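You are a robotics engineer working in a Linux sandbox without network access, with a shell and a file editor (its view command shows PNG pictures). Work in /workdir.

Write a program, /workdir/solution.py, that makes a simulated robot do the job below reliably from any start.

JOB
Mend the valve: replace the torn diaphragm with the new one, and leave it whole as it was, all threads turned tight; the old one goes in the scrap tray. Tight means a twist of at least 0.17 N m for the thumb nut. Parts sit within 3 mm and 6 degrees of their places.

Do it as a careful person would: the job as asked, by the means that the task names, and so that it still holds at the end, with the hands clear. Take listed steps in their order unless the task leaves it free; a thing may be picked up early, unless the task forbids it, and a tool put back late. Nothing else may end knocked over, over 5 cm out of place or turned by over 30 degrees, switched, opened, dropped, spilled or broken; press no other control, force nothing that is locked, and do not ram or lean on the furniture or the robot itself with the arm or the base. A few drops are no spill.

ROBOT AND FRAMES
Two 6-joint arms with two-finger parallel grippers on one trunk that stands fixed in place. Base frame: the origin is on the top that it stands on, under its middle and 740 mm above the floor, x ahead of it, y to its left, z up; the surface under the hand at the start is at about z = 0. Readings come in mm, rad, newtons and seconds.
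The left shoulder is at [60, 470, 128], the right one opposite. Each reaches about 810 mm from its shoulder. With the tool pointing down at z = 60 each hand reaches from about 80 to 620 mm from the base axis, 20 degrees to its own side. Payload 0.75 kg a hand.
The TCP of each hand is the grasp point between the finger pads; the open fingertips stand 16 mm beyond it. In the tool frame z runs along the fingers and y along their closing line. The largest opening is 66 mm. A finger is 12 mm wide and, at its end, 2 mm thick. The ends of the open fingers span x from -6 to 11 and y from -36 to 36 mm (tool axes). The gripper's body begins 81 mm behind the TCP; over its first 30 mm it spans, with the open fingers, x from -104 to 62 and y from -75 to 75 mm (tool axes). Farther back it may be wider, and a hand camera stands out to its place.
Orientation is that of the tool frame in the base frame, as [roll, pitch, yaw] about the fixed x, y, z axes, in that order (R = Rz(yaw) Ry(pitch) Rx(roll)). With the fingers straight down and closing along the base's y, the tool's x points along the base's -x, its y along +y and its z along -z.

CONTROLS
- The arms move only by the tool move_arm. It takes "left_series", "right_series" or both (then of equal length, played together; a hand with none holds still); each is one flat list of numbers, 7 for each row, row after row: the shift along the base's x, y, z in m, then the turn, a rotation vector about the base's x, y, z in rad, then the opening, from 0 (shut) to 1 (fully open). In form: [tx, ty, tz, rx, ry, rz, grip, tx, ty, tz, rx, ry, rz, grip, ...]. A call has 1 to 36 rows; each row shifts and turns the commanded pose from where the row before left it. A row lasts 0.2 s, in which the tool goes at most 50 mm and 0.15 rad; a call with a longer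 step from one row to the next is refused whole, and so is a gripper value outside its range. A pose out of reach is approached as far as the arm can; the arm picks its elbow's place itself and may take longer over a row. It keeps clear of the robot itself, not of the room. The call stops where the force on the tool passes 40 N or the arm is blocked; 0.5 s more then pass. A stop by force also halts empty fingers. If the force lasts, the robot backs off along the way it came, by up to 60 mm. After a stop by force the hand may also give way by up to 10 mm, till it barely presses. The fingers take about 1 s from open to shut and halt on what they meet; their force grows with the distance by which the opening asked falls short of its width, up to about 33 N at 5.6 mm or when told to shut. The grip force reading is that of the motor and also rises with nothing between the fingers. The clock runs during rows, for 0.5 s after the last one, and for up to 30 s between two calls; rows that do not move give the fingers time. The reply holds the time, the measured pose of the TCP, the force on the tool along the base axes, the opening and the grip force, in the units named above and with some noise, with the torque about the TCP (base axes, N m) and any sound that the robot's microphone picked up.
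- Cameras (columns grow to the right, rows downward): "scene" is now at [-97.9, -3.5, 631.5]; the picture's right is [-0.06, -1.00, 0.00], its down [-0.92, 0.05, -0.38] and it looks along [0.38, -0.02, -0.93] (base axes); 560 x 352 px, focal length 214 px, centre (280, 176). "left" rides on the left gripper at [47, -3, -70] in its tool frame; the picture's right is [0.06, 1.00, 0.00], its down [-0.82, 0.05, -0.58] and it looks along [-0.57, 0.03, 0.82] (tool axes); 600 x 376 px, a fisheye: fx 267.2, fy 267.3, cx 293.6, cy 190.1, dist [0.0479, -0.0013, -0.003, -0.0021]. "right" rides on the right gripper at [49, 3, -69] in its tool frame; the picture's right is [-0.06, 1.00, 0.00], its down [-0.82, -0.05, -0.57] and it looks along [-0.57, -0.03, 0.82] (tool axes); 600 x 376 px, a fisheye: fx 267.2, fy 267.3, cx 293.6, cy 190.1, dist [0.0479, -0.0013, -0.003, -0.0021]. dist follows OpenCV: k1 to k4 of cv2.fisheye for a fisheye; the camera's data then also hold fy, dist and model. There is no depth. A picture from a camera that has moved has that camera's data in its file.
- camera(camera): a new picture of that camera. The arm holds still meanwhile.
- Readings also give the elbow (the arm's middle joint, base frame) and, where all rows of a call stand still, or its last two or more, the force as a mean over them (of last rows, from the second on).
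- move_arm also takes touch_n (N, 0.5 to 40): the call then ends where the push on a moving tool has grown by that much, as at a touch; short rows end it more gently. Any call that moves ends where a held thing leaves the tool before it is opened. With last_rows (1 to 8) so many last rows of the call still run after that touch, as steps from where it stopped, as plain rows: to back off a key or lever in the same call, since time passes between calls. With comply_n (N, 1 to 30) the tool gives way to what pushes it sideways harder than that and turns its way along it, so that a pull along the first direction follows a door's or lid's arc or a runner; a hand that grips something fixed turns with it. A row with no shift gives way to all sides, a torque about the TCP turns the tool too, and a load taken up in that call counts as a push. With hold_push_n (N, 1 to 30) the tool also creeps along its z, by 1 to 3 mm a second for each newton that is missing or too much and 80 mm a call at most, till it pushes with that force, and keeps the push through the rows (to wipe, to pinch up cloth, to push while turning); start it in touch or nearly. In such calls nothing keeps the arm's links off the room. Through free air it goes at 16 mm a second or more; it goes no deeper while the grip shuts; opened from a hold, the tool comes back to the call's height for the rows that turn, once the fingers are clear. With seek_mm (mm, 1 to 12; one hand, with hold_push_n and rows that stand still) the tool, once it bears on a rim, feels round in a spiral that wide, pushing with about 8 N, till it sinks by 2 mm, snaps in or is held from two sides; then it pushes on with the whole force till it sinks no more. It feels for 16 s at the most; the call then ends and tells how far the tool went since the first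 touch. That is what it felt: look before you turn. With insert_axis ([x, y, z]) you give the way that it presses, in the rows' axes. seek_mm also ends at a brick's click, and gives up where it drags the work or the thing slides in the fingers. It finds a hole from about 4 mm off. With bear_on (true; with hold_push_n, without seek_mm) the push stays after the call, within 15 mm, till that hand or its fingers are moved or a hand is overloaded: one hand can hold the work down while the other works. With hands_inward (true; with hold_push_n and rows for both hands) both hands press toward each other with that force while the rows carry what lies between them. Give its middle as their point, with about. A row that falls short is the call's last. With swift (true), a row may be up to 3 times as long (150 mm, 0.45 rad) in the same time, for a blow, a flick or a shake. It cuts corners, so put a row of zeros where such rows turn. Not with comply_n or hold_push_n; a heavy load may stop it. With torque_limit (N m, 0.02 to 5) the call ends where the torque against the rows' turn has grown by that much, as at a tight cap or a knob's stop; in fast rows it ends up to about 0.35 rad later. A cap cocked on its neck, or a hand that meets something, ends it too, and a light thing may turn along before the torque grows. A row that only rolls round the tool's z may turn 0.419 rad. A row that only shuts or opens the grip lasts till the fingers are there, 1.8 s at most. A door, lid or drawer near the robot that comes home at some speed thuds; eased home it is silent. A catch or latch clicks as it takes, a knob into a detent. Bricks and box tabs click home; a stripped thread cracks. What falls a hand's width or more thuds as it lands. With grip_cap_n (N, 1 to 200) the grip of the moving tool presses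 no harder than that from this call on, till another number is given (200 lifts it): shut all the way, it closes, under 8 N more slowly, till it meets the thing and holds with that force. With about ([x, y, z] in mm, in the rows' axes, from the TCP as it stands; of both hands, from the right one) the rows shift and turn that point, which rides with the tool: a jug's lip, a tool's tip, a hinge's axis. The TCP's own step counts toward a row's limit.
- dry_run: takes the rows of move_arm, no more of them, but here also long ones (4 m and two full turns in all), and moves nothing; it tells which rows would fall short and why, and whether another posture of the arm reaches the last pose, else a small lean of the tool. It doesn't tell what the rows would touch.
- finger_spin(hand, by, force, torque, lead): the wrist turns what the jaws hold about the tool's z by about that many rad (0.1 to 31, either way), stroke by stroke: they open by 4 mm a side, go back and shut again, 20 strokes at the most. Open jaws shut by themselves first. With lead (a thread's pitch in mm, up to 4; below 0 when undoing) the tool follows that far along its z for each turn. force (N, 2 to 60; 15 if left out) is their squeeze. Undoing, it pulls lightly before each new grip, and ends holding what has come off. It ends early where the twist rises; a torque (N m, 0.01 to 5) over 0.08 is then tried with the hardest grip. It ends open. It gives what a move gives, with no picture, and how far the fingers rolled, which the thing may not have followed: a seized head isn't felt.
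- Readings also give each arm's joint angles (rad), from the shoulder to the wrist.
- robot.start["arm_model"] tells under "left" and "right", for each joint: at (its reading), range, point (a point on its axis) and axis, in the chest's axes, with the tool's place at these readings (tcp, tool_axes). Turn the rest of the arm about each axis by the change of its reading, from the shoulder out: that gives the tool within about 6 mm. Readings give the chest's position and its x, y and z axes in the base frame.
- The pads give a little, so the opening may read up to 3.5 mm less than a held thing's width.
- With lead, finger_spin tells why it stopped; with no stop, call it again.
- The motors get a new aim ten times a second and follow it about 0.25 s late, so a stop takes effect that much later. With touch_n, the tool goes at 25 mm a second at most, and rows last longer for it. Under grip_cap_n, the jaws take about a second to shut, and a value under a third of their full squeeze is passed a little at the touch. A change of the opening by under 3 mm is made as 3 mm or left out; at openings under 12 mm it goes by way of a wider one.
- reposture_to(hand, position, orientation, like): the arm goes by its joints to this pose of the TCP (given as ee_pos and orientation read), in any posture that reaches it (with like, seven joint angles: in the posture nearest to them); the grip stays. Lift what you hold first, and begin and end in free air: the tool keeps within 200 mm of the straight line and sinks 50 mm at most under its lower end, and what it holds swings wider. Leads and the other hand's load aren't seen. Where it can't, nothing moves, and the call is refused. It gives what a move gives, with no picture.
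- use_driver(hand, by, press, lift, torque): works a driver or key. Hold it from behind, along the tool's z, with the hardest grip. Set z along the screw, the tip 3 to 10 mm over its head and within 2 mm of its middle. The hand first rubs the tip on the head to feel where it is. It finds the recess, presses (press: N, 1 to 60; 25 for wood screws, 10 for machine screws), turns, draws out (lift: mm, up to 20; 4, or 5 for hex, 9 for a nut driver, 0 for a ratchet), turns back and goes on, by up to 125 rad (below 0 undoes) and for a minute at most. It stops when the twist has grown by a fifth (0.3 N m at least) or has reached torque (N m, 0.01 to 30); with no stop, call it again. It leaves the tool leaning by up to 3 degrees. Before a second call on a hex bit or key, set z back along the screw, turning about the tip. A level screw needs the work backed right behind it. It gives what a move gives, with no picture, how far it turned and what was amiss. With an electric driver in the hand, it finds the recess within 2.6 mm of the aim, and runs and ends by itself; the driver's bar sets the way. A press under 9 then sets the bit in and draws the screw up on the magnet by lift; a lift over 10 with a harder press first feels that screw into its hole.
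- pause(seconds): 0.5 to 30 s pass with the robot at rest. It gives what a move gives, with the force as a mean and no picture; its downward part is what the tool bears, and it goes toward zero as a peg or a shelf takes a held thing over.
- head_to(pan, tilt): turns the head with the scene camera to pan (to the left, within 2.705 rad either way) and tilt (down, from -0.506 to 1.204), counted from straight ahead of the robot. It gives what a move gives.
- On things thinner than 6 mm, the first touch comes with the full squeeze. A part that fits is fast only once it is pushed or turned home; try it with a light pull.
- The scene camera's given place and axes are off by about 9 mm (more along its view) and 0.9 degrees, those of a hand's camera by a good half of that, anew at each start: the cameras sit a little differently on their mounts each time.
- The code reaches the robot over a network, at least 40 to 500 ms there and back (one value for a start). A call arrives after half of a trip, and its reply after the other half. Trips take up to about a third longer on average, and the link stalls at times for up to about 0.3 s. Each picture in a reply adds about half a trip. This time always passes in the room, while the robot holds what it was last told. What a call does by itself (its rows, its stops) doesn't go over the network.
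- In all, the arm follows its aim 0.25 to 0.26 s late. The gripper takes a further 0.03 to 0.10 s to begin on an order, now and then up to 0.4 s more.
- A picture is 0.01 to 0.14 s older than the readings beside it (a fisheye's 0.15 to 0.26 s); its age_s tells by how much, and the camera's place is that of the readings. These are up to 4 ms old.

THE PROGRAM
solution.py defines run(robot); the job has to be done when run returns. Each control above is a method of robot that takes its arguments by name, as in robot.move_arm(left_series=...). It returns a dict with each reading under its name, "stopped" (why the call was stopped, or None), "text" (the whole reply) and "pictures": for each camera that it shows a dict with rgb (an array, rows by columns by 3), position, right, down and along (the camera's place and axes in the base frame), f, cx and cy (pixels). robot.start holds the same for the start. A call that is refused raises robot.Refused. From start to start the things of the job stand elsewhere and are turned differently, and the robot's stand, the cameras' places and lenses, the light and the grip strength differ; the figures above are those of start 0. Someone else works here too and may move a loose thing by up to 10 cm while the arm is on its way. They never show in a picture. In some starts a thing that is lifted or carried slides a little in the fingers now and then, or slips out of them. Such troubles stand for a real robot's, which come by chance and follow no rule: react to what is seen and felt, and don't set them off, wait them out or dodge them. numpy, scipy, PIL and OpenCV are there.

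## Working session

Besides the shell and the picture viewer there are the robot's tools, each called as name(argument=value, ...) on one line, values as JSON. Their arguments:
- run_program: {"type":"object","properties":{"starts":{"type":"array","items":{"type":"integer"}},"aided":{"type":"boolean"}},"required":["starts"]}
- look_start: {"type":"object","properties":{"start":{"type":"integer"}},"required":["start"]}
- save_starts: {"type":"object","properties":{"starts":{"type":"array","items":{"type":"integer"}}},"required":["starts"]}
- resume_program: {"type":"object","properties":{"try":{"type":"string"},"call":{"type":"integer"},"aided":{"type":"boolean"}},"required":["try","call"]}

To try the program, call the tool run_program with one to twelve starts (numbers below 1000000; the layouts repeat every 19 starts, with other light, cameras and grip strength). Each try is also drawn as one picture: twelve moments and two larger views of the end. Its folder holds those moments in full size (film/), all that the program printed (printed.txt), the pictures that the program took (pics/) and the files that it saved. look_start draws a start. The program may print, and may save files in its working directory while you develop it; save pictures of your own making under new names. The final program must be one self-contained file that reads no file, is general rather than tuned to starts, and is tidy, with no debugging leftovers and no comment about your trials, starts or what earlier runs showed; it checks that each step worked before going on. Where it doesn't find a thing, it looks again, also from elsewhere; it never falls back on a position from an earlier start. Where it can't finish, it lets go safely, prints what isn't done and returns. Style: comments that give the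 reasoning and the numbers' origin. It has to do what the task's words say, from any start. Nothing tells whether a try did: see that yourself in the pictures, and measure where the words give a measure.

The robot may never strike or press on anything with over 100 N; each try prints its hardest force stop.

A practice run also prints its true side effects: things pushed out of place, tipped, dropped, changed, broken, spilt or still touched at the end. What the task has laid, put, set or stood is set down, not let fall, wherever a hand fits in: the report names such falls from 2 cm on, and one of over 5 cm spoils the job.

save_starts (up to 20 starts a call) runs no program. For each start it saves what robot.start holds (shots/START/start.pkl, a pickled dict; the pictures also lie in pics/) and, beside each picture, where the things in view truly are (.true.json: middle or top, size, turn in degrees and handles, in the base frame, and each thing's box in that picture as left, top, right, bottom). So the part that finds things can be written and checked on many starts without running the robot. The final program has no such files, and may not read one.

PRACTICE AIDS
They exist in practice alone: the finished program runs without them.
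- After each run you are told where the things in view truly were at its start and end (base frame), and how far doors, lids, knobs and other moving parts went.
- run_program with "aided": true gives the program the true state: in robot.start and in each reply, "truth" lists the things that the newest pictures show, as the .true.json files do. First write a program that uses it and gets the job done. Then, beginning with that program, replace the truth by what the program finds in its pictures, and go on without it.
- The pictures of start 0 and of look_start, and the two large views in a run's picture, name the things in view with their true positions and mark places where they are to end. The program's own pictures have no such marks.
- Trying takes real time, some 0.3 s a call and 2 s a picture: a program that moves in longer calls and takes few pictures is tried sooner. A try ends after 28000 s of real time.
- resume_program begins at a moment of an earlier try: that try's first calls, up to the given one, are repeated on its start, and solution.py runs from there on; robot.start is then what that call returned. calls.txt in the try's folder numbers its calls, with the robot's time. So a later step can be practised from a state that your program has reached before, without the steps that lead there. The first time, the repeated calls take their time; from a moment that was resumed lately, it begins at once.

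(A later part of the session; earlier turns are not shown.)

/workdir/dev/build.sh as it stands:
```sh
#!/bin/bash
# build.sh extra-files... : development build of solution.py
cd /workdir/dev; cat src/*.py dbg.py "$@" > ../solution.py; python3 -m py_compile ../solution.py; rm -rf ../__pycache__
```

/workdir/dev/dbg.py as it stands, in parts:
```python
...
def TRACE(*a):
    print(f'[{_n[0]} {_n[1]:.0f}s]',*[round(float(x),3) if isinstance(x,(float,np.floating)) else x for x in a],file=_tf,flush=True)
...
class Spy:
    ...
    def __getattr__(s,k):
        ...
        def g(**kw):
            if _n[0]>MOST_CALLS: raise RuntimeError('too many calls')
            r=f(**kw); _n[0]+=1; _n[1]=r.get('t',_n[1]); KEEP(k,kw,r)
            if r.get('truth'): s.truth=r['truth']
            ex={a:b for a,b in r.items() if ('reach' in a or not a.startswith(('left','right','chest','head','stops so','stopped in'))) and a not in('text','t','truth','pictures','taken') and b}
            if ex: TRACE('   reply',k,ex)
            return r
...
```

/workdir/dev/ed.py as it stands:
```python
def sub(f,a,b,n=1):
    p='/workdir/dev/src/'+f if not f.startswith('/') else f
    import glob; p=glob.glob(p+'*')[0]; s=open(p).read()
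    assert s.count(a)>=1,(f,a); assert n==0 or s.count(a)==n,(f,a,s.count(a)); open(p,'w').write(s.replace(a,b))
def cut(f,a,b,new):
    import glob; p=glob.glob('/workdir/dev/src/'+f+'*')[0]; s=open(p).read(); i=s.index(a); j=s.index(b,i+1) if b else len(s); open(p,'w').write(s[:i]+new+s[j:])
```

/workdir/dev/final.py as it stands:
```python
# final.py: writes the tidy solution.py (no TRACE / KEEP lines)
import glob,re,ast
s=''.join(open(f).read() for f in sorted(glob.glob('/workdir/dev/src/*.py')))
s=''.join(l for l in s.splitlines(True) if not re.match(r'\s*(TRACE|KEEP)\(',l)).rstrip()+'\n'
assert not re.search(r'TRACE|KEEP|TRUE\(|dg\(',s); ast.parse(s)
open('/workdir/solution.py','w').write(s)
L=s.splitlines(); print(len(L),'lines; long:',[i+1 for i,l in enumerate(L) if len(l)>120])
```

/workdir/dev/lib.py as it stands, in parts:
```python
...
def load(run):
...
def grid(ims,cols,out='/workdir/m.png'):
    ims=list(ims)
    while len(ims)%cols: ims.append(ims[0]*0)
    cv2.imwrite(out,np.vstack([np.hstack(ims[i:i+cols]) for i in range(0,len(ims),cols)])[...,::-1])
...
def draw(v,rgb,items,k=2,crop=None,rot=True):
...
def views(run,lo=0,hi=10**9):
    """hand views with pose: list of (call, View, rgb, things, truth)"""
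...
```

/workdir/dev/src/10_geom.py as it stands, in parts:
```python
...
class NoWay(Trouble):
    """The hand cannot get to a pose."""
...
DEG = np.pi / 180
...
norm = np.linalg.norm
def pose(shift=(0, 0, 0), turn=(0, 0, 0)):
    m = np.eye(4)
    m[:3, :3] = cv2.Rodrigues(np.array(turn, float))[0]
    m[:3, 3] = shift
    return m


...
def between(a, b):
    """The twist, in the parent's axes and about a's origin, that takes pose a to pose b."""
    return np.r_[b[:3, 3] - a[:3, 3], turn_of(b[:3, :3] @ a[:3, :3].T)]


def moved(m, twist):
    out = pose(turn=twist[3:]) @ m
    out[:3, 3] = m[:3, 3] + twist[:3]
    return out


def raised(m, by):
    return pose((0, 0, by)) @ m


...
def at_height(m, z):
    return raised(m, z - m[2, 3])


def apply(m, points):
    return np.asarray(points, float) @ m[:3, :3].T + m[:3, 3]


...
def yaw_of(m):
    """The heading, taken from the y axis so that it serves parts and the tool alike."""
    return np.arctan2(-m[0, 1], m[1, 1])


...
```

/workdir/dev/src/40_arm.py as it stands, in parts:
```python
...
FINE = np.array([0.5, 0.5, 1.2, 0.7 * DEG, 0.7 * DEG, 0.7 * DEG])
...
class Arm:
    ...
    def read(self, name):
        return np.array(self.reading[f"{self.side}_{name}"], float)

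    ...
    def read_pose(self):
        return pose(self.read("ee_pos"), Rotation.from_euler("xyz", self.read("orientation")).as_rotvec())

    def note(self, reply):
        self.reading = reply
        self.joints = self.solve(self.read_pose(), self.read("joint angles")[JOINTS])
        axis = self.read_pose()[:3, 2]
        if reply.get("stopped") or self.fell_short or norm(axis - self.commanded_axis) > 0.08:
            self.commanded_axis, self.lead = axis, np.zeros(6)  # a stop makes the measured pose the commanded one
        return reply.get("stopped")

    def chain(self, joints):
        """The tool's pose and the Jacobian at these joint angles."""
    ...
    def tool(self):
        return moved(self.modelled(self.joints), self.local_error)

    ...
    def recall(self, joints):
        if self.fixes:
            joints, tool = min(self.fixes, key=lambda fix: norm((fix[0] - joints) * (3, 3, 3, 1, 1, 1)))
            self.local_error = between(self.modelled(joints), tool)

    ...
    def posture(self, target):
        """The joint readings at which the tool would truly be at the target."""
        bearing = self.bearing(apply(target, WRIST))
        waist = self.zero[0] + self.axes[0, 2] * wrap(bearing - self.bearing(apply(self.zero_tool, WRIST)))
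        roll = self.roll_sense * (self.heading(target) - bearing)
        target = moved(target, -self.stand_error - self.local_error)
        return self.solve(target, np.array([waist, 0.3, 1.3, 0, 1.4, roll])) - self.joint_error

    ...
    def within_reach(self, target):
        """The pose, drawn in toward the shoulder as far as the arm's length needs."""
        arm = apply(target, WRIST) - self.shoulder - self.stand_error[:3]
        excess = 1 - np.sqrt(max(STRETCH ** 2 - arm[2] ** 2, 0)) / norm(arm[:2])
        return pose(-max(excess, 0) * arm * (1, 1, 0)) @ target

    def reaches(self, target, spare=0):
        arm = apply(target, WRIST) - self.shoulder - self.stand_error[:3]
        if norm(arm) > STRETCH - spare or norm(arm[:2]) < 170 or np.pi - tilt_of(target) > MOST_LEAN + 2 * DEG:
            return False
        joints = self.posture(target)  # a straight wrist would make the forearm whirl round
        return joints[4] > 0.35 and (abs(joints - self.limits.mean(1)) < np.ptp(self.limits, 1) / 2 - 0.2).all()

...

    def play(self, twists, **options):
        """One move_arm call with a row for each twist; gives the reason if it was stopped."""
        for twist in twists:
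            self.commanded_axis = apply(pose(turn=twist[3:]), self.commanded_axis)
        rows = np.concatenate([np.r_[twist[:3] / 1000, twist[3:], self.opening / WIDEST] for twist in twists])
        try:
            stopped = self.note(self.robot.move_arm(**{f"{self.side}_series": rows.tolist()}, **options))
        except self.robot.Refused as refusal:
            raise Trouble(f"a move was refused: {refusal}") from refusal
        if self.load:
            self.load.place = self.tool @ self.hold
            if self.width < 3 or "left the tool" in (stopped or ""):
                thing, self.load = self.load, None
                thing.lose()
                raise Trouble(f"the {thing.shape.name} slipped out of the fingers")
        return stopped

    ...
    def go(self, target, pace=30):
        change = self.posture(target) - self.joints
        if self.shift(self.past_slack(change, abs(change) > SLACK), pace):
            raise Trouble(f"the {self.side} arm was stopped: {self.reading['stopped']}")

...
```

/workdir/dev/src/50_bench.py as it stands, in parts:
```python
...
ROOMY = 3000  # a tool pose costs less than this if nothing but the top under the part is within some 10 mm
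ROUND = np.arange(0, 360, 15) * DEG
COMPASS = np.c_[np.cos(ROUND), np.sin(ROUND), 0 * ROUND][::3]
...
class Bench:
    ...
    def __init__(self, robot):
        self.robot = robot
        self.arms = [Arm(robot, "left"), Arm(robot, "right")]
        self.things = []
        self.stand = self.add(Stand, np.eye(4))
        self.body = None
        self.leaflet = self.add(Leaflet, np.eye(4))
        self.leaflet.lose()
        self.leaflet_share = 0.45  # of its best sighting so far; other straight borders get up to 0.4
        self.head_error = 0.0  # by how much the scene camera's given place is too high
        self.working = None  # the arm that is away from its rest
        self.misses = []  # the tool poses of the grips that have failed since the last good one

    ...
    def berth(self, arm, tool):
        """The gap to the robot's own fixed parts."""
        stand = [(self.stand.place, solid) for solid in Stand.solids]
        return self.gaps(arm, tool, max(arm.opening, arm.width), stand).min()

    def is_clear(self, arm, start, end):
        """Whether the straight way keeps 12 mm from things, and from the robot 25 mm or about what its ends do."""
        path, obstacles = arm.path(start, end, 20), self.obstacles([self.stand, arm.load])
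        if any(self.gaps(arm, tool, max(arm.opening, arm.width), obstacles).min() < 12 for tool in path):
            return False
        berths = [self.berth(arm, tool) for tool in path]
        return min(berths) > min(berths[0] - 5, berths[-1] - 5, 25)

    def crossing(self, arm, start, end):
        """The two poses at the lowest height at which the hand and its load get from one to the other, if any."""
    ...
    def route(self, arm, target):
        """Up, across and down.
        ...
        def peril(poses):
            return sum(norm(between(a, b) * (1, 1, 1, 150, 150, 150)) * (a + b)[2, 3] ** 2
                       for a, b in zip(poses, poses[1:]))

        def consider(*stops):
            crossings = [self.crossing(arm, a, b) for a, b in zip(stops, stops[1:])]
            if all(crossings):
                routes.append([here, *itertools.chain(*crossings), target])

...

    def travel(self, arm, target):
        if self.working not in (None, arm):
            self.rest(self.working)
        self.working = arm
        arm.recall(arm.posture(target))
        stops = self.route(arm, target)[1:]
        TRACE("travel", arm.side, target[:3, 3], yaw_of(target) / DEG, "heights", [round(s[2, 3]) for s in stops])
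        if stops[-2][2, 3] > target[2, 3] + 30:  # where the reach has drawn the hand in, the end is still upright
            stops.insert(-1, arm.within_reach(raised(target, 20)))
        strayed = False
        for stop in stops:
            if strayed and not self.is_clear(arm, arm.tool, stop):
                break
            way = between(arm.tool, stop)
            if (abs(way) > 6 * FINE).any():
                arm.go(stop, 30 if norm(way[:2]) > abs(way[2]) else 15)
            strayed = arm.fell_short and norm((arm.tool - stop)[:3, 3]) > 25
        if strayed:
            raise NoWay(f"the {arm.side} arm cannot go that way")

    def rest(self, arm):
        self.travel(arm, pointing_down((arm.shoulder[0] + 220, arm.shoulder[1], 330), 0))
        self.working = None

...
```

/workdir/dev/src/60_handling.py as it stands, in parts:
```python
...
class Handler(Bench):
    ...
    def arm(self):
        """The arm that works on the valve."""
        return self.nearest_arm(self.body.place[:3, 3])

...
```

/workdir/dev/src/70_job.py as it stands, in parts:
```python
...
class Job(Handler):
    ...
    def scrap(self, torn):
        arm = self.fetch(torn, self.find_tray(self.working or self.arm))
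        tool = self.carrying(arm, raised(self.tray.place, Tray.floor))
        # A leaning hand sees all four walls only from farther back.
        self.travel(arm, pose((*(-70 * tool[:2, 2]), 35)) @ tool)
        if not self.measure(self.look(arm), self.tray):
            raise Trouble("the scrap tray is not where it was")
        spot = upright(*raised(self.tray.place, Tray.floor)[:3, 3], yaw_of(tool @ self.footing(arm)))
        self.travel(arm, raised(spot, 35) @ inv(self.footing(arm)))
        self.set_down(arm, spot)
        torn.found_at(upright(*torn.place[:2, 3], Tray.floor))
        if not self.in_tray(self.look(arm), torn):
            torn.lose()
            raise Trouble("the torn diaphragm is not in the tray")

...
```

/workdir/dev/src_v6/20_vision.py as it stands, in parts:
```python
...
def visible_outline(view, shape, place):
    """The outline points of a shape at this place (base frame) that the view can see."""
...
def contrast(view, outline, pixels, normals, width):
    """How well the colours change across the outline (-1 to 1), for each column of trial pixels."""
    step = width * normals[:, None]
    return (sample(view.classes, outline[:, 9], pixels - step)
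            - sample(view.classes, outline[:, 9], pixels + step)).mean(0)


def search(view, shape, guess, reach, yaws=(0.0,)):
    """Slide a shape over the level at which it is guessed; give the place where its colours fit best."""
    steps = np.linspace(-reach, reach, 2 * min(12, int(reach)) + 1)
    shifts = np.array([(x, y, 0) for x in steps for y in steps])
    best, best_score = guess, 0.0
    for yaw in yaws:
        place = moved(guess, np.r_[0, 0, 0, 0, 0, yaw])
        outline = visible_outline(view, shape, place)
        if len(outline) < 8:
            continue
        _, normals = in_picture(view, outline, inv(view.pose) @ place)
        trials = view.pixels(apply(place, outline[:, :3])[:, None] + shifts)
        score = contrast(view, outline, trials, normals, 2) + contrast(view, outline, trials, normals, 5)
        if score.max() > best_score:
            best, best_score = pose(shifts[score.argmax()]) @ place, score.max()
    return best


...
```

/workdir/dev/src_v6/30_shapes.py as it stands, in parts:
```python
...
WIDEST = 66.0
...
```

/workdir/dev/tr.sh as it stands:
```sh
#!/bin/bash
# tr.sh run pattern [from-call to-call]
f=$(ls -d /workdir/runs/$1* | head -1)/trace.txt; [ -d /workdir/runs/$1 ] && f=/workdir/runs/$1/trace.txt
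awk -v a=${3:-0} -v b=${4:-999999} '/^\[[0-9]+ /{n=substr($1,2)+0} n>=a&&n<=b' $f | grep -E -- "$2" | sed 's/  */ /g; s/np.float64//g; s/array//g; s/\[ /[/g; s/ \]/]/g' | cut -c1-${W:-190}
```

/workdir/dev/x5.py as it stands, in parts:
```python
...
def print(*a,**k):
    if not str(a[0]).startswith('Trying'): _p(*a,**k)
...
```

View /workdir/runs/042_start522/film.png

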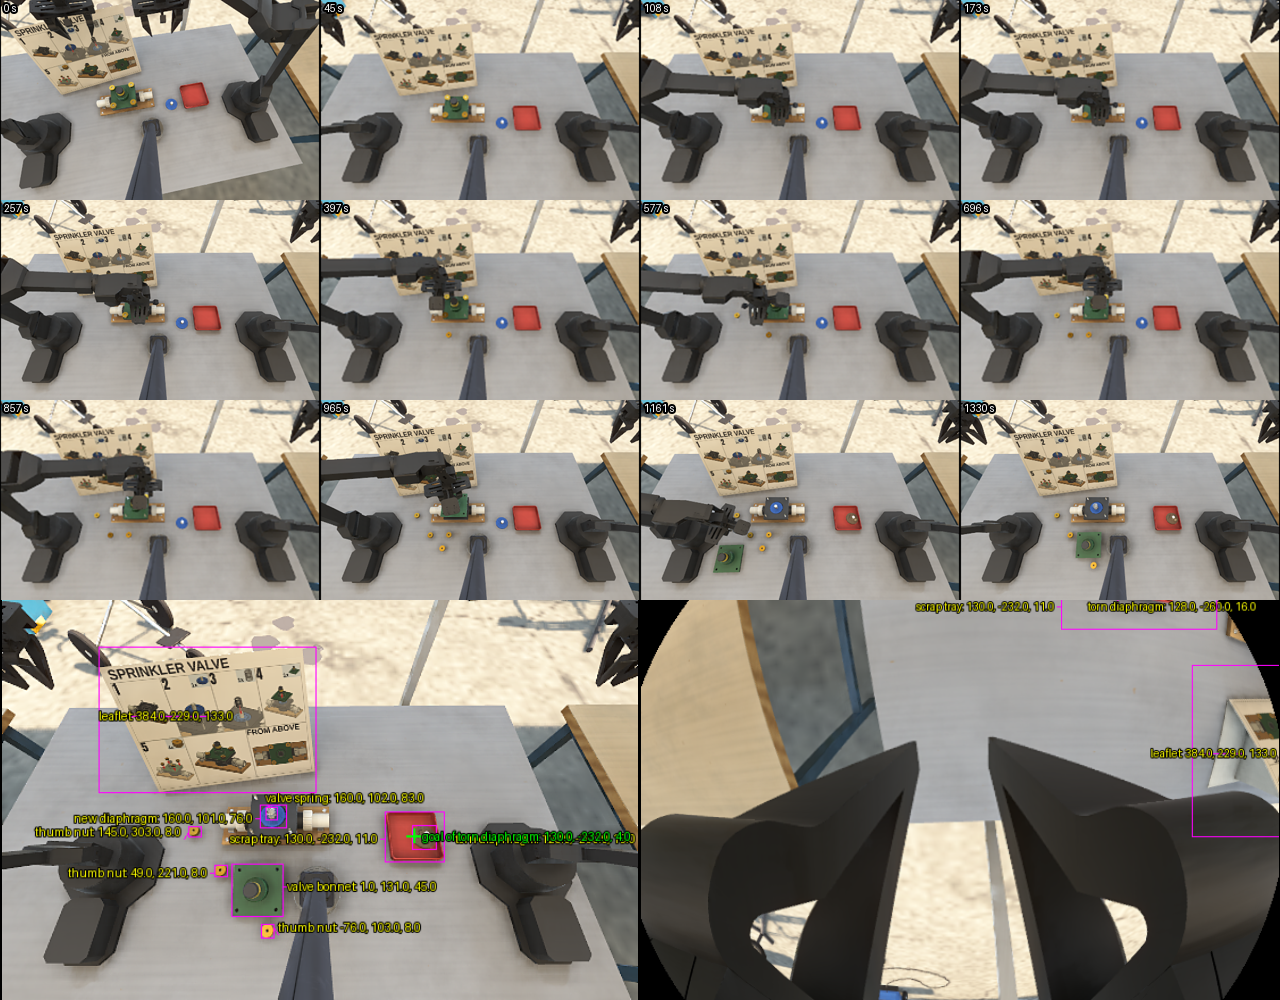

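```bash
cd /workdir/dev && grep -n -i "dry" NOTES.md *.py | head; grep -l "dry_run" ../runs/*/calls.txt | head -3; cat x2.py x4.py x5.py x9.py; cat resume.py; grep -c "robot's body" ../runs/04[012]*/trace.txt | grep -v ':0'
```

```text
x8.py:14:        out.append((mast,start,end,len(rows),robot.dry_run(left_series=np.concatenate(rows).tolist())['text']))
../runs/036_start109/calls.txt
../runs/037_start106/calls.txt
def run(robot): devrun(robot,lambda job:job.steps())

# induced drops
_play=Arm.play; _rng=[None]; _pick={}; _left=[99]; PDROP=0.012
def play2(self,twists,**options):
    if _rng[0] is None: _rng[0]=np.random.default_rng(int(abs(self.given_mount[0,3])*1e4)+SEED)
    if self.load and not options:
        here=self.load.place[:3,3]; p0=_pick.setdefault(id(self.load),here)
        for i,t in enumerate(twists):
            here=here+t[:3]
            if norm(t[:3])>2.5 and norm(here-p0)>25 and _rng[0].random()<PDROP and _left[0]>0:
                _left[0]-=1
                rows=[np.r_[u[:3]/1000,u[3:],0] for u in twists[:i+1]]; rows[-1][6]=min(1,(self.width+10)/WIDEST)
                for u in twists[:i+1]: self.commanded_axis = apply(pose(turn=u[3:]), self.commanded_axis)
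                self.note(self.robot.move_arm(**{f"{self.side}_series": np.concatenate(rows).tolist()}))
                TRACE('INDUCED',self.load.shape.name,here)
                return _play(self,[np.r_[0,0,10,0,0,0]]*0+[STILL]*3)
    elif not self.load: _pick.clear()
    return _play(self,twists,**options)
Arm.play=play2; SEED=0
def run(robot): devrun(robot,lambda job:job.steps())

# drop loops, from step 8 on
def loops(job):
    def rounds(fit_it,n,p):
        def step(thing):
            global PDROP
            for k in range(n):
                PDROP=p; _left[0]=1
                job.persist(fit_it,thing); job.persist(lambda t:job.park(job.fetch(t)),thing)
            PDROP=0; job.persist(fit_it,thing)
        return step
    def set_nut(nut):
        arm, seat = job.arm, raised(nut.seat, THREAD); job.fetch(nut)
        job.mate(arm, seat, STUD_TOP - seat[2, 3], [job.heading(nut)[0] - yaw_of(seat @ inv(arm.hold))])
    def once(step):
        def f(thing):
            try: step(thing)
            except Trouble as t:
                TRACE('GAVE UP',t); print('GAVE UP',t); thing.lose(); job.back_off()
        return f
    S=[('new',once(rounds(job.fit_diaphragm,N[0],.05)),job.new),('spring',once(rounds(job.fit_spring,N[1],.05)),job.spring),('bonnet',once(rounds(job.fit_bonnet,N[2],.05)),job.bonnet)]
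    S+=[('nut',once(rounds(set_nut,N[3],.05)),n) for n in job.nuts if N[3]]
    return job.steps()[:7]+S
SEED=1; N=(0,9,0,0); PDROP=0
_p=print
def print(*a,**k):
    if not str(a[0]).startswith('Trying'): _p(*a,**k)
def run(robot): devrun(robot,loops)

# force the askew grips
_carrier=Handler.carrier
def carrier2(self,thing,places,arms,choices):
    if len(choices[-1])>5 and _rng[0].random()<0.6:
        TRACE('FORCED ASKEW'); k=_rng[0].integers(24); c=choices[-4+_rng[0].integers(3)]
        return _carrier(self,thing,places,arms,[[c[k],c[(k+12)%24]]]+choices)
    return _carrier(self,thing,places,arms,choices)
Handler.carrier=carrier2; N=(0,2,0,1); MOST_CALLS=2100
# resume.py run step -> writes res.py, prints the call number
from lib import *
import base64,zlib
L=load(sys.argv[1]); e=[e for e in L if e[1]=='state' and e[2]==int(sys.argv[2])][0]
open('/workdir/dev/res.py','w').write('RESUME=%r\n'%base64.b64encode(zlib.compress(pickle.dumps((e[2],e[0],e[3])))).decode()); print('call',e[0])
../runs/041_start521/trace.txt:14
../runs/041_start522/trace.txt:28
../runs/042_start522/trace.txt:11
```

```bash
cd /workdir/dev && cat x8.py; ls ../runs/037_start106 ../runs/036_start109; python3 - <<'E'
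import pickle,glob,collections,re
for f in glob.glob('/workdir/runs/03[67]*/*.pkl'):
    if 'log' in f: continue
    o=pickle.load(open(f,'rb')); print(f,len(o))
    c=collections.Counter(re.sub(r'[\d.]+','N',x[-1])[:260] for x in o)
    for k,n in c.most_common(5): print(n,repr(k))
E
W=210 ./tr.sh 041_start522 'TROUBLE|travel|reply|STEP' | grep -B1 "robot's body" | grep -v '^--' | cut -c1-30,60-210 | awk 'NR<=24'
```

```text
def run(robot):
    import re
    job=Job(robot); out=[]; rng=np.random.default_rng(0)
    for arm in job.arms: arm.go(arm.within_reach(at_height(arm.tool,340))); job.rest(arm)
    arm=job.arms[0]; arm.go(pointing_down((250,300,280),-0.7)); here=arm.read_pose()
    while len(out)<700:
        mast=len(out)%2; c=np.array([0,0,0.]) if mast else np.array([60,470,0.])
        a=rng.uniform(-20,200)*DEG if mast else rng.uniform(-200,30)*DEG; u=np.array([np.cos(a),np.sin(a),0])
        z=rng.choice([20,20,rng.uniform(20,260)]) if mast else rng.choice([20,20,rng.uniform(20,120)])
        start=pointing_down(c+u*(260 if mast else 330)+(0,0,z),rng.uniform(-np.pi,np.pi),rng.choice([0,1,1])*rng.uniform(-42,42)*DEG); end=pose(-u*250)@start
        if not arm.reaches(start): continue
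        path=arm.path(here,start,400); path=[path[i] for i in sorted(set(np.linspace(0,len(path)-1,5).round().astype(int)))]+[end]
        rows=[np.r_[t[:3]/1000,t[3:],35/66] for t in (between(p,q) for p,q in zip(path,path[1:]))]
        out.append((mast,start,end,len(rows),robot.dry_run(left_series=np.concatenate(rows).tolist())['text']))
    pickle.dump(out,open('guard.pkl','wb'))
../runs/036_start109:
calls.txt
film
film.png
printed.txt
solution.py

../runs/037_start106:
calls.txt
film
film.png
guard.pkl
log.pkl
pics
printed.txt
solution.py
trace.txt
/workdir/runs/037_start106/guard.pkl 700
627 "left hand would fall short: row N (row N: the arm would meet the robot's body; short by N mm and N rad; no clear posture reaches the last pose from here)"
21 "left hand would fall short: row N (row N: the arm would meet the robot's body; short by N mm and N rad; no clear posture reaches the last pose from here; it does with the tool turned by [-N, N, N] rad about the base axes)"
11 'every row is in reach'
11 "left hand would fall short: row N, N, N (row N: the arm would meet the robot's body; short by N mm and N rad; no clear posture reaches the last pose from here)"
6 'left hand would fall short: row N (row N: joint N at its end (N is at the shoulder); short by N mm and N rad; no clear posture reaches the last pose from here)'
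[1000 1633s] travel left [167.ghts [97, 97, 42]
[1007 1659s] reply move_arm {'ached as far as the arm can': "row 4 (row 4: the arm would meet the robot's body; short by 5.0 mm and 0.0 rad)"}
[1008 1660s] reply move_arm {'ached as far as the arm can': "row 1 (row 1: the arm would meet the robot's body; short by 8.0 mm and 0.0 rad)"}
[1009 1661s] reply move_arm {'ached as far as the arm can': "row 1 (row 1: the arm would meet the robot's body; short by 8.0 mm and 0.0 rad)"}
[1010 1662s] reply move_arm {'ached as far as the arm can': "row 1 (row 1: the arm would meet the robot's body; short by 8.0 mm and 0.0 rad)"}
[1011 1663s] reply move_arm {'ached as far as the arm can': "row 1 (row 1: the arm would meet the robot's body; short by 8.0 mm and 0.0 rad)"}
[1012 1664s] reply move_arm {'ached as far as the arm can': "row 1 (row 1: the arm would meet the robot's body; short by 8.0 mm and 0.0 rad)"}
[1013 1665s] reply move_arm {'ached as far as the arm can': "row 1 (row 1: the arm would meet the robot's body; short by 8.0 mm and 0.0 rad)"}
[1014 1666s] reply move_arm {'ached as far as the arm can': "row 1 (row 1: the arm would meet the robot's body; short by 8.0 mm and 0.0 rad)"}
[1015 1667s] reply move_arm {'ached as far as the arm can': "row 1 (row 1: the arm would meet the robot's body; short by 8.0 mm and 0.0 rad)"}
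[1016 1668s] reply move_arm {'ached as far as the arm can': "row 1 (row 1: the arm would meet the robot's body; short by 8.0 mm and 0.0 rad)"}
[1017 1669s] reply move_arm {'ached as far as the arm can': "row 1 (row 1: the arm would meet the robot's body; short by 8.0 mm and 0.0 rad)"}
[1018 1670s] reply move_arm {'ached as far as the arm can': "row 1 (row 1: the arm would meet the robot's body; short by 8.0 mm and 0.0 rad)"}
[1019 1671s] reply move_arm {'ached as far as the arm can': "row 1 (row 1: the arm would meet the robot's body; short by 8.0 mm and 0.0 rad)"}
[1022 1676s] travel left [171.ts [76, 76, 43]
[1029 1689s] reply move_arm {'ached as far as the arm can': "row 5 (row 5: the arm would meet the robot's body; short by 4.0 mm and 0.0 rad)"}
[1030 1690s] reply move_arm {'ached as far as the arm can': "row 1 (row 1: the arm would meet the robot's body; short by 9.0 mm and 0.0 rad)"}
[1031 1691s] reply move_arm {'ached as far as the arm can': "row 1 (row 1: the arm would meet the robot's body; short by 9.0 mm and 0.0 rad)"}
[1032 1692s] reply move_arm {'ached as far as the arm can': "row 1 (row 1: the arm would meet the robot's body; short by 10.0 mm and 0.0 rad)"}
[1033 1693s] reply move_arm {'ached as far as the arm can': "row 1 (row 1: the arm would meet the robot's body; short by 8.0 mm and 0.0 rad)"}
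[1034 1694s] reply move_arm {'ached as far as the arm can': "row 1 (row 1: the arm would meet the robot's body; short by 9.0 mm and 0.0 rad)"}
[1035 1694s] reply move_arm {'ached as far as the arm can': "row 1 (row 1: the arm would meet the robot's body; short by 9.0 mm and 0.0 rad)"}
[1036 1696s] reply move_arm {'ached as far as the arm can': "row 1 (row 1: the arm would meet the robot's body; short by 9.0 mm and 0.0 rad)"}
[1037 1696s] reply move_arm {'ached as far as the arm can': "row 1 (row 1: the arm would meet the robot's body; short by 9.0 mm and 0.0 rad)"}
```

```bash
cd /workdir/dev && W=170 ./tr.sh 042_start522 '.' | awk '/STEP 7 /,/STEP 8 /' | grep -v aim; for r in ../runs/04[012]*; do echo -n "$(basename $r) "; awk '/STEP 7 /,/STEP 8 /' $r/trace.txt | grep -E 'measure (scrap|torn)' | sed -E 's/.*\] ([0-9.]+) \[(.*)\].*/\1 [\2]/' | tr -s ' ' | tr '\n' ' '; echo; done
```

```text
[661 1020s] === STEP 7 put the torn diaphragm in the scrap tray cpu 29.827
[662 1020s] leaflet [379.62 238.12 0.39] 0.908
[662 1020s] spot scrap tray [127.4 -225.67 -6.38]
[662 1020s] carrier right 164.0 1262.583
[662 1020s] travel left [280.09 469.99 330.] -0.0 heights [220, 330, 330]
[664 1029s] travel right [164.4 97.17 118.07] -44.836 heights [333, 220, 118]
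[668 1038s] settle 0 [0.34 -0.18 0. -0.07 0.31 -0.02]
[675 1046s] settle 6 [0.65 0.2 0.18 0.51 -0.15 -0.09]
[676 1048s] closed torn diaphragm 10.4 [-1. -3.2 -0.4] [0.56 0.3 0.17 0.43 -0.07 -0.06]
[678 1050s] hold torn diaphragm [1.54 -0.07 0.22 1.01 -0.57 0.15] 0.9 [1.11 0.03 25.95] 
[678 1050s] travel right [128.23 -197.64 63.59] 90.14 heights [133, 133, 64]
[683 1060s] hold torn diaphragm [-0.57 -0.23 0.01 0.89 -0.6 -0.6] 0.894 [0.54 -0.2 25.96] 
[683 1060s] measure scrap tray [-4.32 -19.98 -0.58 0.26 -0.01 -0.25] 1.0 [123.08 -245.65 -0.58] 
[683 1060s] travel right [122.86 -237.72 63.79] 90.14 heights [64, 64, 64]
[685 1064s] settle 1 [0.51 1.44 -1.78 -0.44 -0.11 -0.18]
[685 1064s] lower 0.0 0.0 [122.35 -239.16]
[686 1065s] lower 2.788 -0.3 [122.26 -240.14]
[687 1066s] lower 4.495 0.2 [122.15 -240.35]
[688 1067s] lower 6.688 -0.1 [121.87 -241.44]
[689 1068s] lower 8.991 0.9 [121.49 -242.45]
[690 1069s] lower 9.694 9.3 [121.5 -242.66]
[694 1073s] measure torn diaphragm [-0.25 0.9 -0.08 -0.18 0.32 0.] 0.859 [120.63 -252.66 3.92] 
[694 1073s] === STEP 8 put in the new diaphragm cpu 31.971
040_start500 1.0 [345.53 -71.86 -1.07] 0.91 [342.25 -70.27 3.2 ] 
040_start501 1.0 [ 107.92 -236.1 0.09] 0.877 [ 107.84 -242.79 4.15] 
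040_start502 1.0 [ 204.05 -187.34 0.28] 0.836 [ 204.47 -189.69 4.57] 
040_start503 1.0 [ 122.92 -247.78 -0.33] 0.97 [ 120.26 -254.5 4.09] 
040_start504 1.0 [ 171.82 -188.52 -0.66] 0.915 [ 170.55 -187.25 3.25] 
040_start505 1.0 [ 191.84 -117.26 0.63] 0.881 [ 191.82 -116.24 4.08] 
040_start506 1.0 [ 175.22 -174.42 0.26] 1.0 [ 174.89 -174.36 4.13] 
040_start507 1.0 [ 109.16 -146.58 0.1 ] 0.886 [ 109.67 -147.24 4.04] 
040_start508 1.0 [ 120.8 -193.73 -1.72] 0.87 [ 119.77 -192.36 2.02] 
040_start509 1.0 [ 223.87 -143.34 0.49] 0.866 [ 223.83 -142.68 4.26] 
040_start510 1.0 [ 183.09 -172.52 -0.82] 0.952 [ 182.99 -173.21 3.32] 
040_start511 0.5 [ 193.1 -213.94 -0.02] 0.471 [ 196.63 -193.57 0.11] 1.0 [ 194.83 -201.75 -1.87] 0.881 [ 194.32 -199.42 1.98] 
041_start512 1.0 [ 192.33 -175.59 -0.09] 0.882 [ 194.18 -176.6 4.53] 
041_start513 1.0 [ 234.59 -144.5 0.28] 0.94 [ 234.22 -144.17 3.88] 
041_start514 1.0 [ 168.22 -241.24 -0.28] 0.975 [ 166.96 -247.11 4.17] 
041_start515 1.0 [ 176.48 -173.4 -0.93] 0.923 [ 175.51 -167.96 2.93] 
041_start516 1.0 [131.44 188.9 -0.31] 1.0 [131.14 191.87 3.29] 
041_start517 1.0 [ 186.95 -168.82 -0.76] 0.905 [ 186.25 -168.93 3.49] 
041_start518 1.0 [ 135.21 -242.57 1.56] 1.0 [ 132.11 -250.43 5.91] 
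041_start519 1.0 [338.28 -63.4 -0.83] 0.812 [337.96 -62.15 2.27] 
041_start520 1.0 [ 138.11 -216.37 1.29] 0.923 [ 137.28 -222.57 5.51] 
041_start521 
041_start522 1.0 [ 123.72 -222.52 0.24] 0.885 [ 122.27 -225.86 4.75] 
041_start523 1.0 [ 183.33 -184.29 -0.1 ] 0.864 [ 183.62 -185.6 3.81] 
042_start512 1.0 [ 193.64 -174.42 -0.12] 0.869 [ 193.37 -175.72 4.42] 
042_start517 1.0 [ 187.62 -168.99 -0.24] 0.852 [ 186.58 -166.45 3.19] 
042_start521 1.0 [ 188.85 -181.68 0.14] 0.881 [ 188.36 -179.56 4.4 ] 
042_start522 1.0 [ 123.08 -245.65 -0.58] 0.859 [ 120.63 -252.66 3.92] 
```

```bash
cd /workdir/dev && cat > t33.py <<'E'
from lib import *
import re
ims=[]
for run in ('042_start522','040_start503','041_start518','040_start511'):
    T=open(f'/workdir/runs/{run}/trace.txt').read(); call=int(re.search(r'\[(\d+) \d+s\] measure scrap',T)[1])
    n,v,rgb,th,tr=views(run,call,call)[0]; m=re.search(r'measure scrap tray \[(.*?)\]',T)[1]; t=np.array(m.split(),float); t[3:]*=DEG
    p=moved(dict(th)['Tray'],t); ims.append(draw(v,rgb,[(Tray,p)],1.2)); print(run,call,t[:3],len(visible_outline(v,Tray,p)))
grid(ims,2)
E
python3 t33.py
```

```text
042_start522 683 [ -4.32 -19.98  -0.58] 18
040_start503 662 [-3.18  4.29 -0.33] 46
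041_start518 680 [-1.12  1.95  1.56] 25
040_start511 630 [ -5.26 -20.    -0.02] 16
```

View /workdir/m.png

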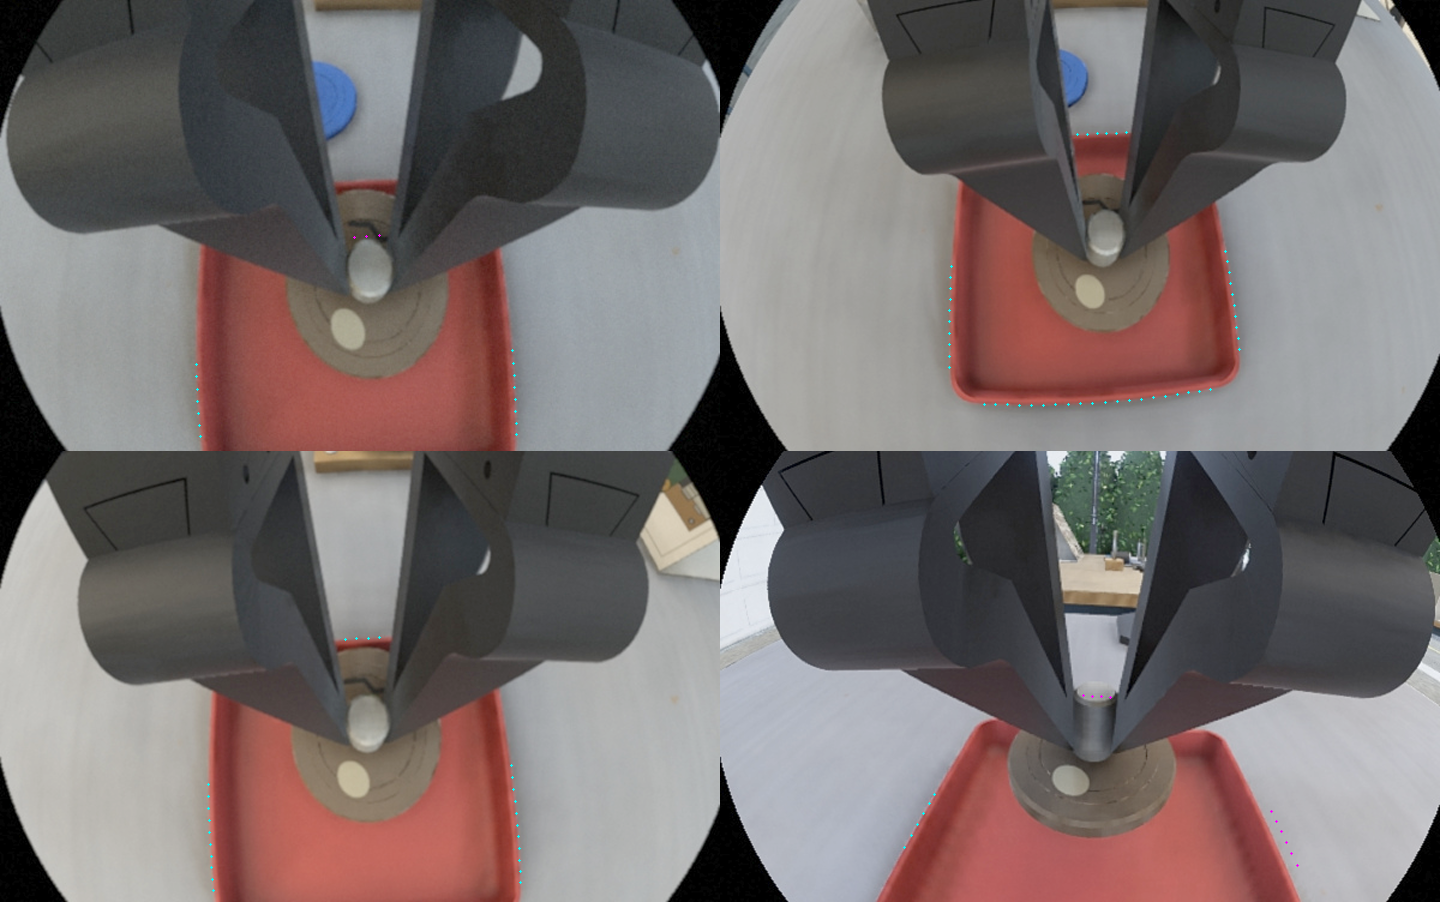

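```bash
cd /workdir/dev && cat > e3.py <<'E'
from ed import *
sub('70','''        # A leaning hand sees all four walls only from farther back.
        self.travel(arm, pose((*(-70 * tool[:2, 2]), 35)) @ tool)
''','''        # From here the near wall shows between the load and the picture's edge; the side walls alone would not do.
        self.travel(arm, arm.within_reach(tool @ pose((25, 0, -85))))
''')
sub('20','''+ contrast(view, outline, trials, normals, 5)
''','''+ contrast(view, outline, trials, normals, 5)
        score -= 0.002 * norm(shifts, axis=1)  # of places that fit alike, the nearest
''')
sub('40','''    def play(self, twists, **options):
        """One move_arm call with a row for each twist; gives the reason if it was stopped."""
        for twist in twists:
            self.commanded_axis = apply(pose(turn=twist[3:]), self.commanded_axis)
        rows = np.concatenate([np.r_[twist[:3] / 1000, twist[3:], self.opening / WIDEST] for twist in twists])
        try:
            stopped = self.note(self.robot.move_arm(**{f"{self.side}_series": rows.tolist()}, **options))
''','''    def series(self, twists):
        rows = [np.r_[twist[:3] / 1000, twist[3:], self.opening / WIDEST] for twist in twists]
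        return {f"{self.side}_series": np.concatenate(rows).tolist()}

    def is_barred(self, stops):
        """Whether the robot would halt on the way through these poses, so as not to meet itself."""
        stops, twists = [self.read_pose()] + [self.chain(self.posture(stop))[0] for stop in stops], []
        for start, end in zip(stops, stops[1:]):
            path = self.path(start, end, 150)
            path = path[:-1:len(path) // 4 + 1] + [end]  # a call takes 36 rows, which may be long ones here
            twists += [between(a, b) for a, b in zip(path, path[1:])]
        try:
            return "robot's body" in self.robot.dry_run(**self.series(twists))["text"]
        except self.robot.Refused:
            return True

    def play(self, twists, **options):
        """One move_arm call with a row for each twist; gives the reason if it was stopped."""
        for twist in twists:
            self.commanded_axis = apply(pose(turn=twist[3:]), self.commanded_axis)
        try:
            stopped = self.note(self.robot.move_arm(**self.series(twists), **options))
''')
cut('50','        def consider(*stops):','    def travel(self, arm, target):','''        def is_free(tool):
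            return arm.reaches(tool) and self.berth(arm, tool) > BERTH

        def consider(*stops):
            crossings = [self.crossing(arm, a, b) for a, b in zip(stops, stops[1:])]
            if all(crossings):
                stops = [*itertools.chain(*crossings), target]
                (barred if arm.is_barred(stops) else routes).append([here, *stops])

        here, routes, barred = arm.tool, [], []
        low, high = sorted((here, target), key=lambda tool: tool[2, 3])
        consider(here, target)
        if arm.load and (high - low)[2, 3] > 40:
            for aside, out in itertools.product((55, 85), COMPASS):
                top = pose((aside + arm.load.shape.radius) * out) @ high
                foot = at_height(top, low[2, 3])
                if (all(peril([low, foot, top, high]) < peril(route) for route in routes)
                        and is_free(top) and is_free(foot) and self.is_clear(arm, foot, top)):
                    consider(here, foot, target)
        soaring = all(max(tool[2, 3] for tool in route) > max(high[2, 3], 150) + 60 for route in routes)
        for out in COMPASS if soaring else ():
            asides = [pose(120 * out) @ tool for tool in (here, target)]
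            for stops in (asides[:1], asides[1:], asides):
                if all(map(is_free, stops)):
                    consider(here, *stops, target)
        TRACE("routes", len(routes), "BARRED" * bool(barred), len(barred))
        if not routes + barred:
            raise NoWay("there is no clear way for the hand")
        return min(routes or barred, key=peril)  # a barred one may fall short by a few mm only

''')
cut('50','    def travel(self, arm, target):','    def rest(self, arm):','''    def follow(self, arm, stops):
        target, strayed = stops[-1], False
        TRACE("travel", arm.side, target[:3, 3], yaw_of(target) / DEG, "heights", [round(s[2, 3]) for s in stops])
        if stops[-2][2, 3] > target[2, 3] + 30:  # where the reach has drawn the hand in, the end is still upright
            stops.insert(-1, arm.within_reach(raised(target, 20)))
        for stop in stops:
            if strayed and not self.is_clear(arm, arm.tool, stop):
                break
            way = between(arm.tool, stop)
            if (abs(way) > 6 * FINE).any():
                arm.go(stop, 30 if norm(way[:2]) > abs(way[2]) else 15)
            strayed = arm.fell_short and norm((arm.tool - stop)[:3, 3]) > 25
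        if strayed:
            raise NoWay(f"the {arm.side} arm cannot go that way")

    def travel(self, arm, target):
        if self.working not in (None, arm):
            self.rest(self.working)
        self.working = arm
        arm.recall(arm.posture(target))
        try:
            self.follow(arm, self.route(arm, target)[1:])
        except NoWay:
            self.misses.append(target)
            raise

''')
sub('50','# the tool poses of the grips that have failed since the last good one','# the tool poses that have been tried in vain since the last good grip')
sub('50','ROUND = np.arange','BERTH = 25.0  # the room that a travelling hand leaves to the robot\'s fixed parts\nROUND = np.arange')
sub('50','and from the robot 25 mm or about what its ends do.','and from the robot its berth or what its ends do.')
sub('50','berths[-1] - 5, 25)','berths[-1] - 5, BERTH)')
E
python3 e3.py && python3 final.py && ./build.sh x2.py && sed -i "s/'stops so','stopped in'))/'stops so','stopped in'))/" dbg.py && echo ok
```

```text
1935 lines; long: []
ok
```

run_program(starts=[522,503,511,518])

```text
start 522: the program ran to its end; ended at 2260 s after 1512 calls; force stops 0; side effects: none; picture: runs/043_start522/film.png
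truly, at the start (base frame, mm): new diaphragm middle [107.0, -112.0, 12.0], turned -28.0 degrees; valve bonnet middle [160.0, 100.0, 106.0], turned -90.0 degrees; thumb nut middle [118.0, 142.0, 85.0], turned -90.0 degrees; thumb nut middle [202.0, 142.0, 85.0], turned -90.0 degrees; thumb nut middle [118.0, 58.0, 85.0], turned -90.0 degrees; thumb nut middle [202.0, 58.0, 85.0], turned -90.0 degrees; scrap tray top [130.0, -230.0, 4.0], turned -90.0 degrees; leaflet middle [384.0, 229.0, 133.0], turned -81.0 degrees; scrap tray middle [130.0, -230.0, 11.0], turned -90.0 degrees
truly, at the end (base frame, mm): valve bonnet middle [160.0, 99.0, 106.0], turned -89.0 degrees; thumb nut middle [118.0, 142.0, 86.0], turned -80.0 degrees; thumb nut middle [202.0, 142.0, 86.0], turned -92.0 degrees; thumb nut middle [118.0, 58.0, 86.0], turned -64.0 degrees; thumb nut middle [202.0, 58.0, 86.0], turned -106.0 degrees; torn diaphragm middle [128.0, -237.0, 16.0], turned 46.0 degrees; scrap tray top [130.0, -230.0, 4.0], turned -90.0 degrees; leaflet middle [384.0, 229.0, 133.0], turned -81.0 degrees; scrap tray middle [130.0, -230.0, 11.0], turned -90.0 degrees
ALL DONE

start 503: the program ran to its end; ended at 2539 s after 1540 calls; force stops 0; side effects: none; picture: runs/043_start503/film.png
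truly, at the start (base frame, mm): new diaphragm middle [107.0, -112.0, 12.0], turned -28.0 degrees; valve bonnet middle [160.0, 100.0, 106.0], turned -90.0 degrees; thumb nut middle [118.0, 142.0, 85.0], turned -90.0 degrees; thumb nut middle [202.0, 142.0, 85.0], turned -90.0 degrees; thumb nut middle [118.0, 58.0, 85.0], turned -90.0 degrees; thumb nut middle [202.0, 58.0, 85.0], turned -90.0 degrees; scrap tray top [130.0, -230.0, 4.0], turned -90.0 degrees; leaflet middle [384.0, 229.0, 133.0], turned -81.0 degrees; scrap tray middle [130.0, -230.0, 11.0], turned -90.0 degrees
truly, at the end (base frame, mm): valve bonnet middle [160.0, 99.0, 106.0], turned -89.0 degrees; thumb nut middle [118.0, 142.0, 86.0], turned -80.0 degrees; thumb nut middle [202.0, 142.0, 86.0], turned -103.0 degrees; thumb nut middle [118.0, 58.0, 86.0], turned -65.0 degrees; thumb nut middle [202.0, 58.0, 86.0], turned -95.0 degrees; torn diaphragm middle [128.0, -238.0, 16.0], turned 45.0 degrees; scrap tray top [130.0, -230.0, 4.0], turned -90.0 degrees; leaflet middle [384.0, 229.0, 133.0], turned -81.0 degrees; scrap tray middle [130.0, -230.0, 11.0], turned -90.0 degrees
ALL DONE

start 511: the program ran to its end; ended at 2025 s after 1435 calls; force stops 0; side effects: none; picture: runs/043_start511/film.png
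truly, at the start (base frame, mm): new diaphragm middle [266.0, -46.0, 12.0], turned -142.0 degrees; valve bonnet middle [210.0, 150.0, 106.0], turned -90.0 degrees; thumb nut middle [168.0, 192.0, 85.0], turned -90.0 degrees; thumb nut middle [252.0, 192.0, 85.0], turned -90.0 degrees; thumb nut middle [168.0, 108.0, 85.0], turned -90.0 degrees; thumb nut middle [252.0, 108.0, 85.0], turned -90.0 degrees; scrap tray top [180.0, -180.0, 4.0], turned -90.0 degrees; leaflet middle [474.0, 274.0, 133.0], turned -93.0 degrees; scrap tray middle [180.0, -180.0, 11.0], turned -90.0 degrees
truly, at the end (base frame, mm): valve bonnet middle [209.0, 151.0, 106.0], turned -90.0 degrees; thumb nut middle [168.0, 192.0, 86.0], turned -82.0 degrees; thumb nut middle [252.0, 192.0, 86.0], turned 44.0 degrees; thumb nut middle [168.0, 108.0, 86.0], turned -81.0 degrees; thumb nut middle [252.0, 108.0, 86.0], turned -103.0 degrees; torn diaphragm middle [182.0, -180.0, 16.0], turned -135.0 degrees; scrap tray top [181.0, -179.0, 4.0], turned -90.0 degrees; leaflet middle [474.0, 274.0, 133.0], turned -93.0 degrees; scrap tray middle [181.0, -179.0, 11.0], turned -90.0 degrees
ALL DONE

start 518: the program ran to its end; ended at 2254 s after 1494 calls; force stops 0; side effects: none; picture: runs/043_start518/film.png
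truly, at the start (base frame, mm): new diaphragm middle [262.0, -8.0, 12.0], turned 106.0 degrees; valve bonnet middle [160.0, 100.0, 106.0], turned -90.0 degrees; thumb nut middle [118.0, 142.0, 85.0], turned -90.0 degrees; thumb nut middle [202.0, 142.0, 85.0], turned -90.0 degrees; thumb nut middle [118.0, 58.0, 85.0], turned -90.0 degrees; thumb nut middle [202.0, 58.0, 85.0], turned -90.0 degrees; scrap tray top [130.0, -230.0, 4.0], turned -90.0 degrees; leaflet middle [448.0, 100.0, 133.0], turned -88.0 degrees; scrap tray middle [130.0, -230.0, 11.0], turned -90.0 degrees
truly, at the end (base frame, mm): valve bonnet middle [160.0, 100.0, 106.0], turned -91.0 degrees; thumb nut middle [118.0, 142.0, 86.0], turned -125.0 degrees; thumb nut middle [202.0, 142.0, 86.0], turned -81.0 degrees; thumb nut middle [118.0, 58.0, 86.0], turned -78.0 degrees; thumb nut middle [202.0, 58.0, 86.0], turned -125.0 degrees; torn diaphragm middle [129.0, -234.0, 16.0], turned 45.0 degrees; scrap tray top [130.0, -230.0, 4.0], turned -90.0 degrees; scrap tray middle [130.0, -230.0, 11.0], turned -90.0 degrees
ALL DONE
```

```bash
cd /workdir/dev && cp -r src src_v7; grep -c BARRED ../runs/043*/trace.txt; grep -h "dry_run" ../runs/043*/trace.txt | sed -E 's/[0-9.]+/N/g' | cut -c1-200 | sort | uniq -c | sort -rn | head; grep -h -A1 BARRED ../runs/043*/trace.txt | head -20 | cut -c1-150; grep -h "measure scrap" ../runs/043*/trace.txt; sed -i "s/for run in .*/for run in sys.argv[1:]:/" t33.py; python3 t33.py 043_start522 043_start511; grep -h "reply move" ../runs/043*/trace.txt | cut -c1-200
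```

```text
../runs/043_start503/trace.txt:0
../runs/043_start511/trace.txt:0
../runs/043_start518/trace.txt:0
../runs/043_start522/trace.txt:0
[738 1216s] measure scrap tray [-4.03  4.41  1.29 -0.05  0.08 -0.17] 1.0 [ 122.18 -247.9     1.29] 
[678 927s] measure scrap tray [-3.94  1.41 -0.41 -0.11 -0.04  0.1 ] 1.0 [ 194.33 -192.5    -0.41] 
[726 1048s] measure scrap tray [-1.27  2.2   2.35 -0.09  0.02 -0.11] 1.0 [ 135.47 -242.39    2.35] 
[737 1076s] measure scrap tray [-5.33  3.08  0.83 -0.07  0.14 -0.36] 1.0 [ 121.9  -222.59    0.83] 
043_start522 737 [-5.33  3.08  0.83] 40
043_start511 678 [-3.94  1.41 -0.41] 29
[996 1616s]    reply move_arm {'stopped': 'stopped in row 5 (left hand): the torque grew by the amount asked; the commanded pose is now the measured one'}
[1127 1841s]    reply move_arm {'stopped': 'stopped in row 19 (left hand): the torque grew by the amount asked; the commanded pose is now the measured one'}
[1298 2145s]    reply move_arm {'stopped': 'stopped in row 8 (left hand): the torque grew by the amount asked; the commanded pose is now the measured one'}
[1427 2364s]    reply move_arm {'stopped': 'stopped in row 4 (left hand): the torque grew by the amount asked; the commanded pose is now the measured one'}
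[730 998s]    reply move_arm {'the left tool went since the first touch': [-3.1, -0.5, -3.9]}
[923 1271s]    reply move_arm {'stopped': 'stopped in row 21 (left hand): the torque grew by the amount asked; the commanded pose is now the measured one'}
[1048 1472s]    reply move_arm {'stopped': 'stopped in row 8 (left hand): the torque grew by the amount asked; the commanded pose is now the measured one'}
[1159 1646s]    reply move_arm {'stopped': 'stopped in row 4 (left hand): the torque grew by the amount asked; the commanded pose is now the measured one'}
[1334 1901s]    reply move_arm {'stopped': 'stopped in row 8 (left hand): the torque grew by the amount asked; the commanded pose is now the measured one'}
[985 1427s]    reply move_arm {'stopped': 'stopped in row 21 (left hand): the torque grew by the amount asked; the commanded pose is now the measured one'}
[1118 1672s]    reply move_arm {'stopped': 'stopped in row 20 (left hand): the torque grew by the amount asked; the commanded pose is now the measured one'}
[1275 1925s]    reply move_arm {'stopped': 'stopped in row 5 (left hand): the torque grew by the amount asked; the commanded pose is now the measured one'}
[1397 2118s]    reply move_arm {'stopped': 'stopped in row 12 (left hand): the torque grew by the amount asked; the commanded pose is now the measured one'}
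[1461 2206s]    reply move_arm {'left hand out of reach, approached as far as the arm can': "row 1 (row 1: the arm can't take that pose from this posture; short by 0.0 mm and 0.052 rad)"}
[987 1445s]    reply move_arm {'stopped': 'stopped in row 5 (left hand): the torque grew by the amount asked; the commanded pose is now the measured one'}
[1106 1637s]    reply move_arm {'stopped': 'stopped in row 19 (left hand): the torque grew by the amount asked; the commanded pose is now the measured one'}
[1264 1889s]    reply move_arm {'stopped': 'stopped in row 13 (left hand): the torque grew by the amount asked; the commanded pose is now the measured one'}
[1401 2107s]    reply move_arm {'stopped': 'stopped in row 4 (left hand): the torque grew by the amount asked; the commanded pose is now the measured one'}
```

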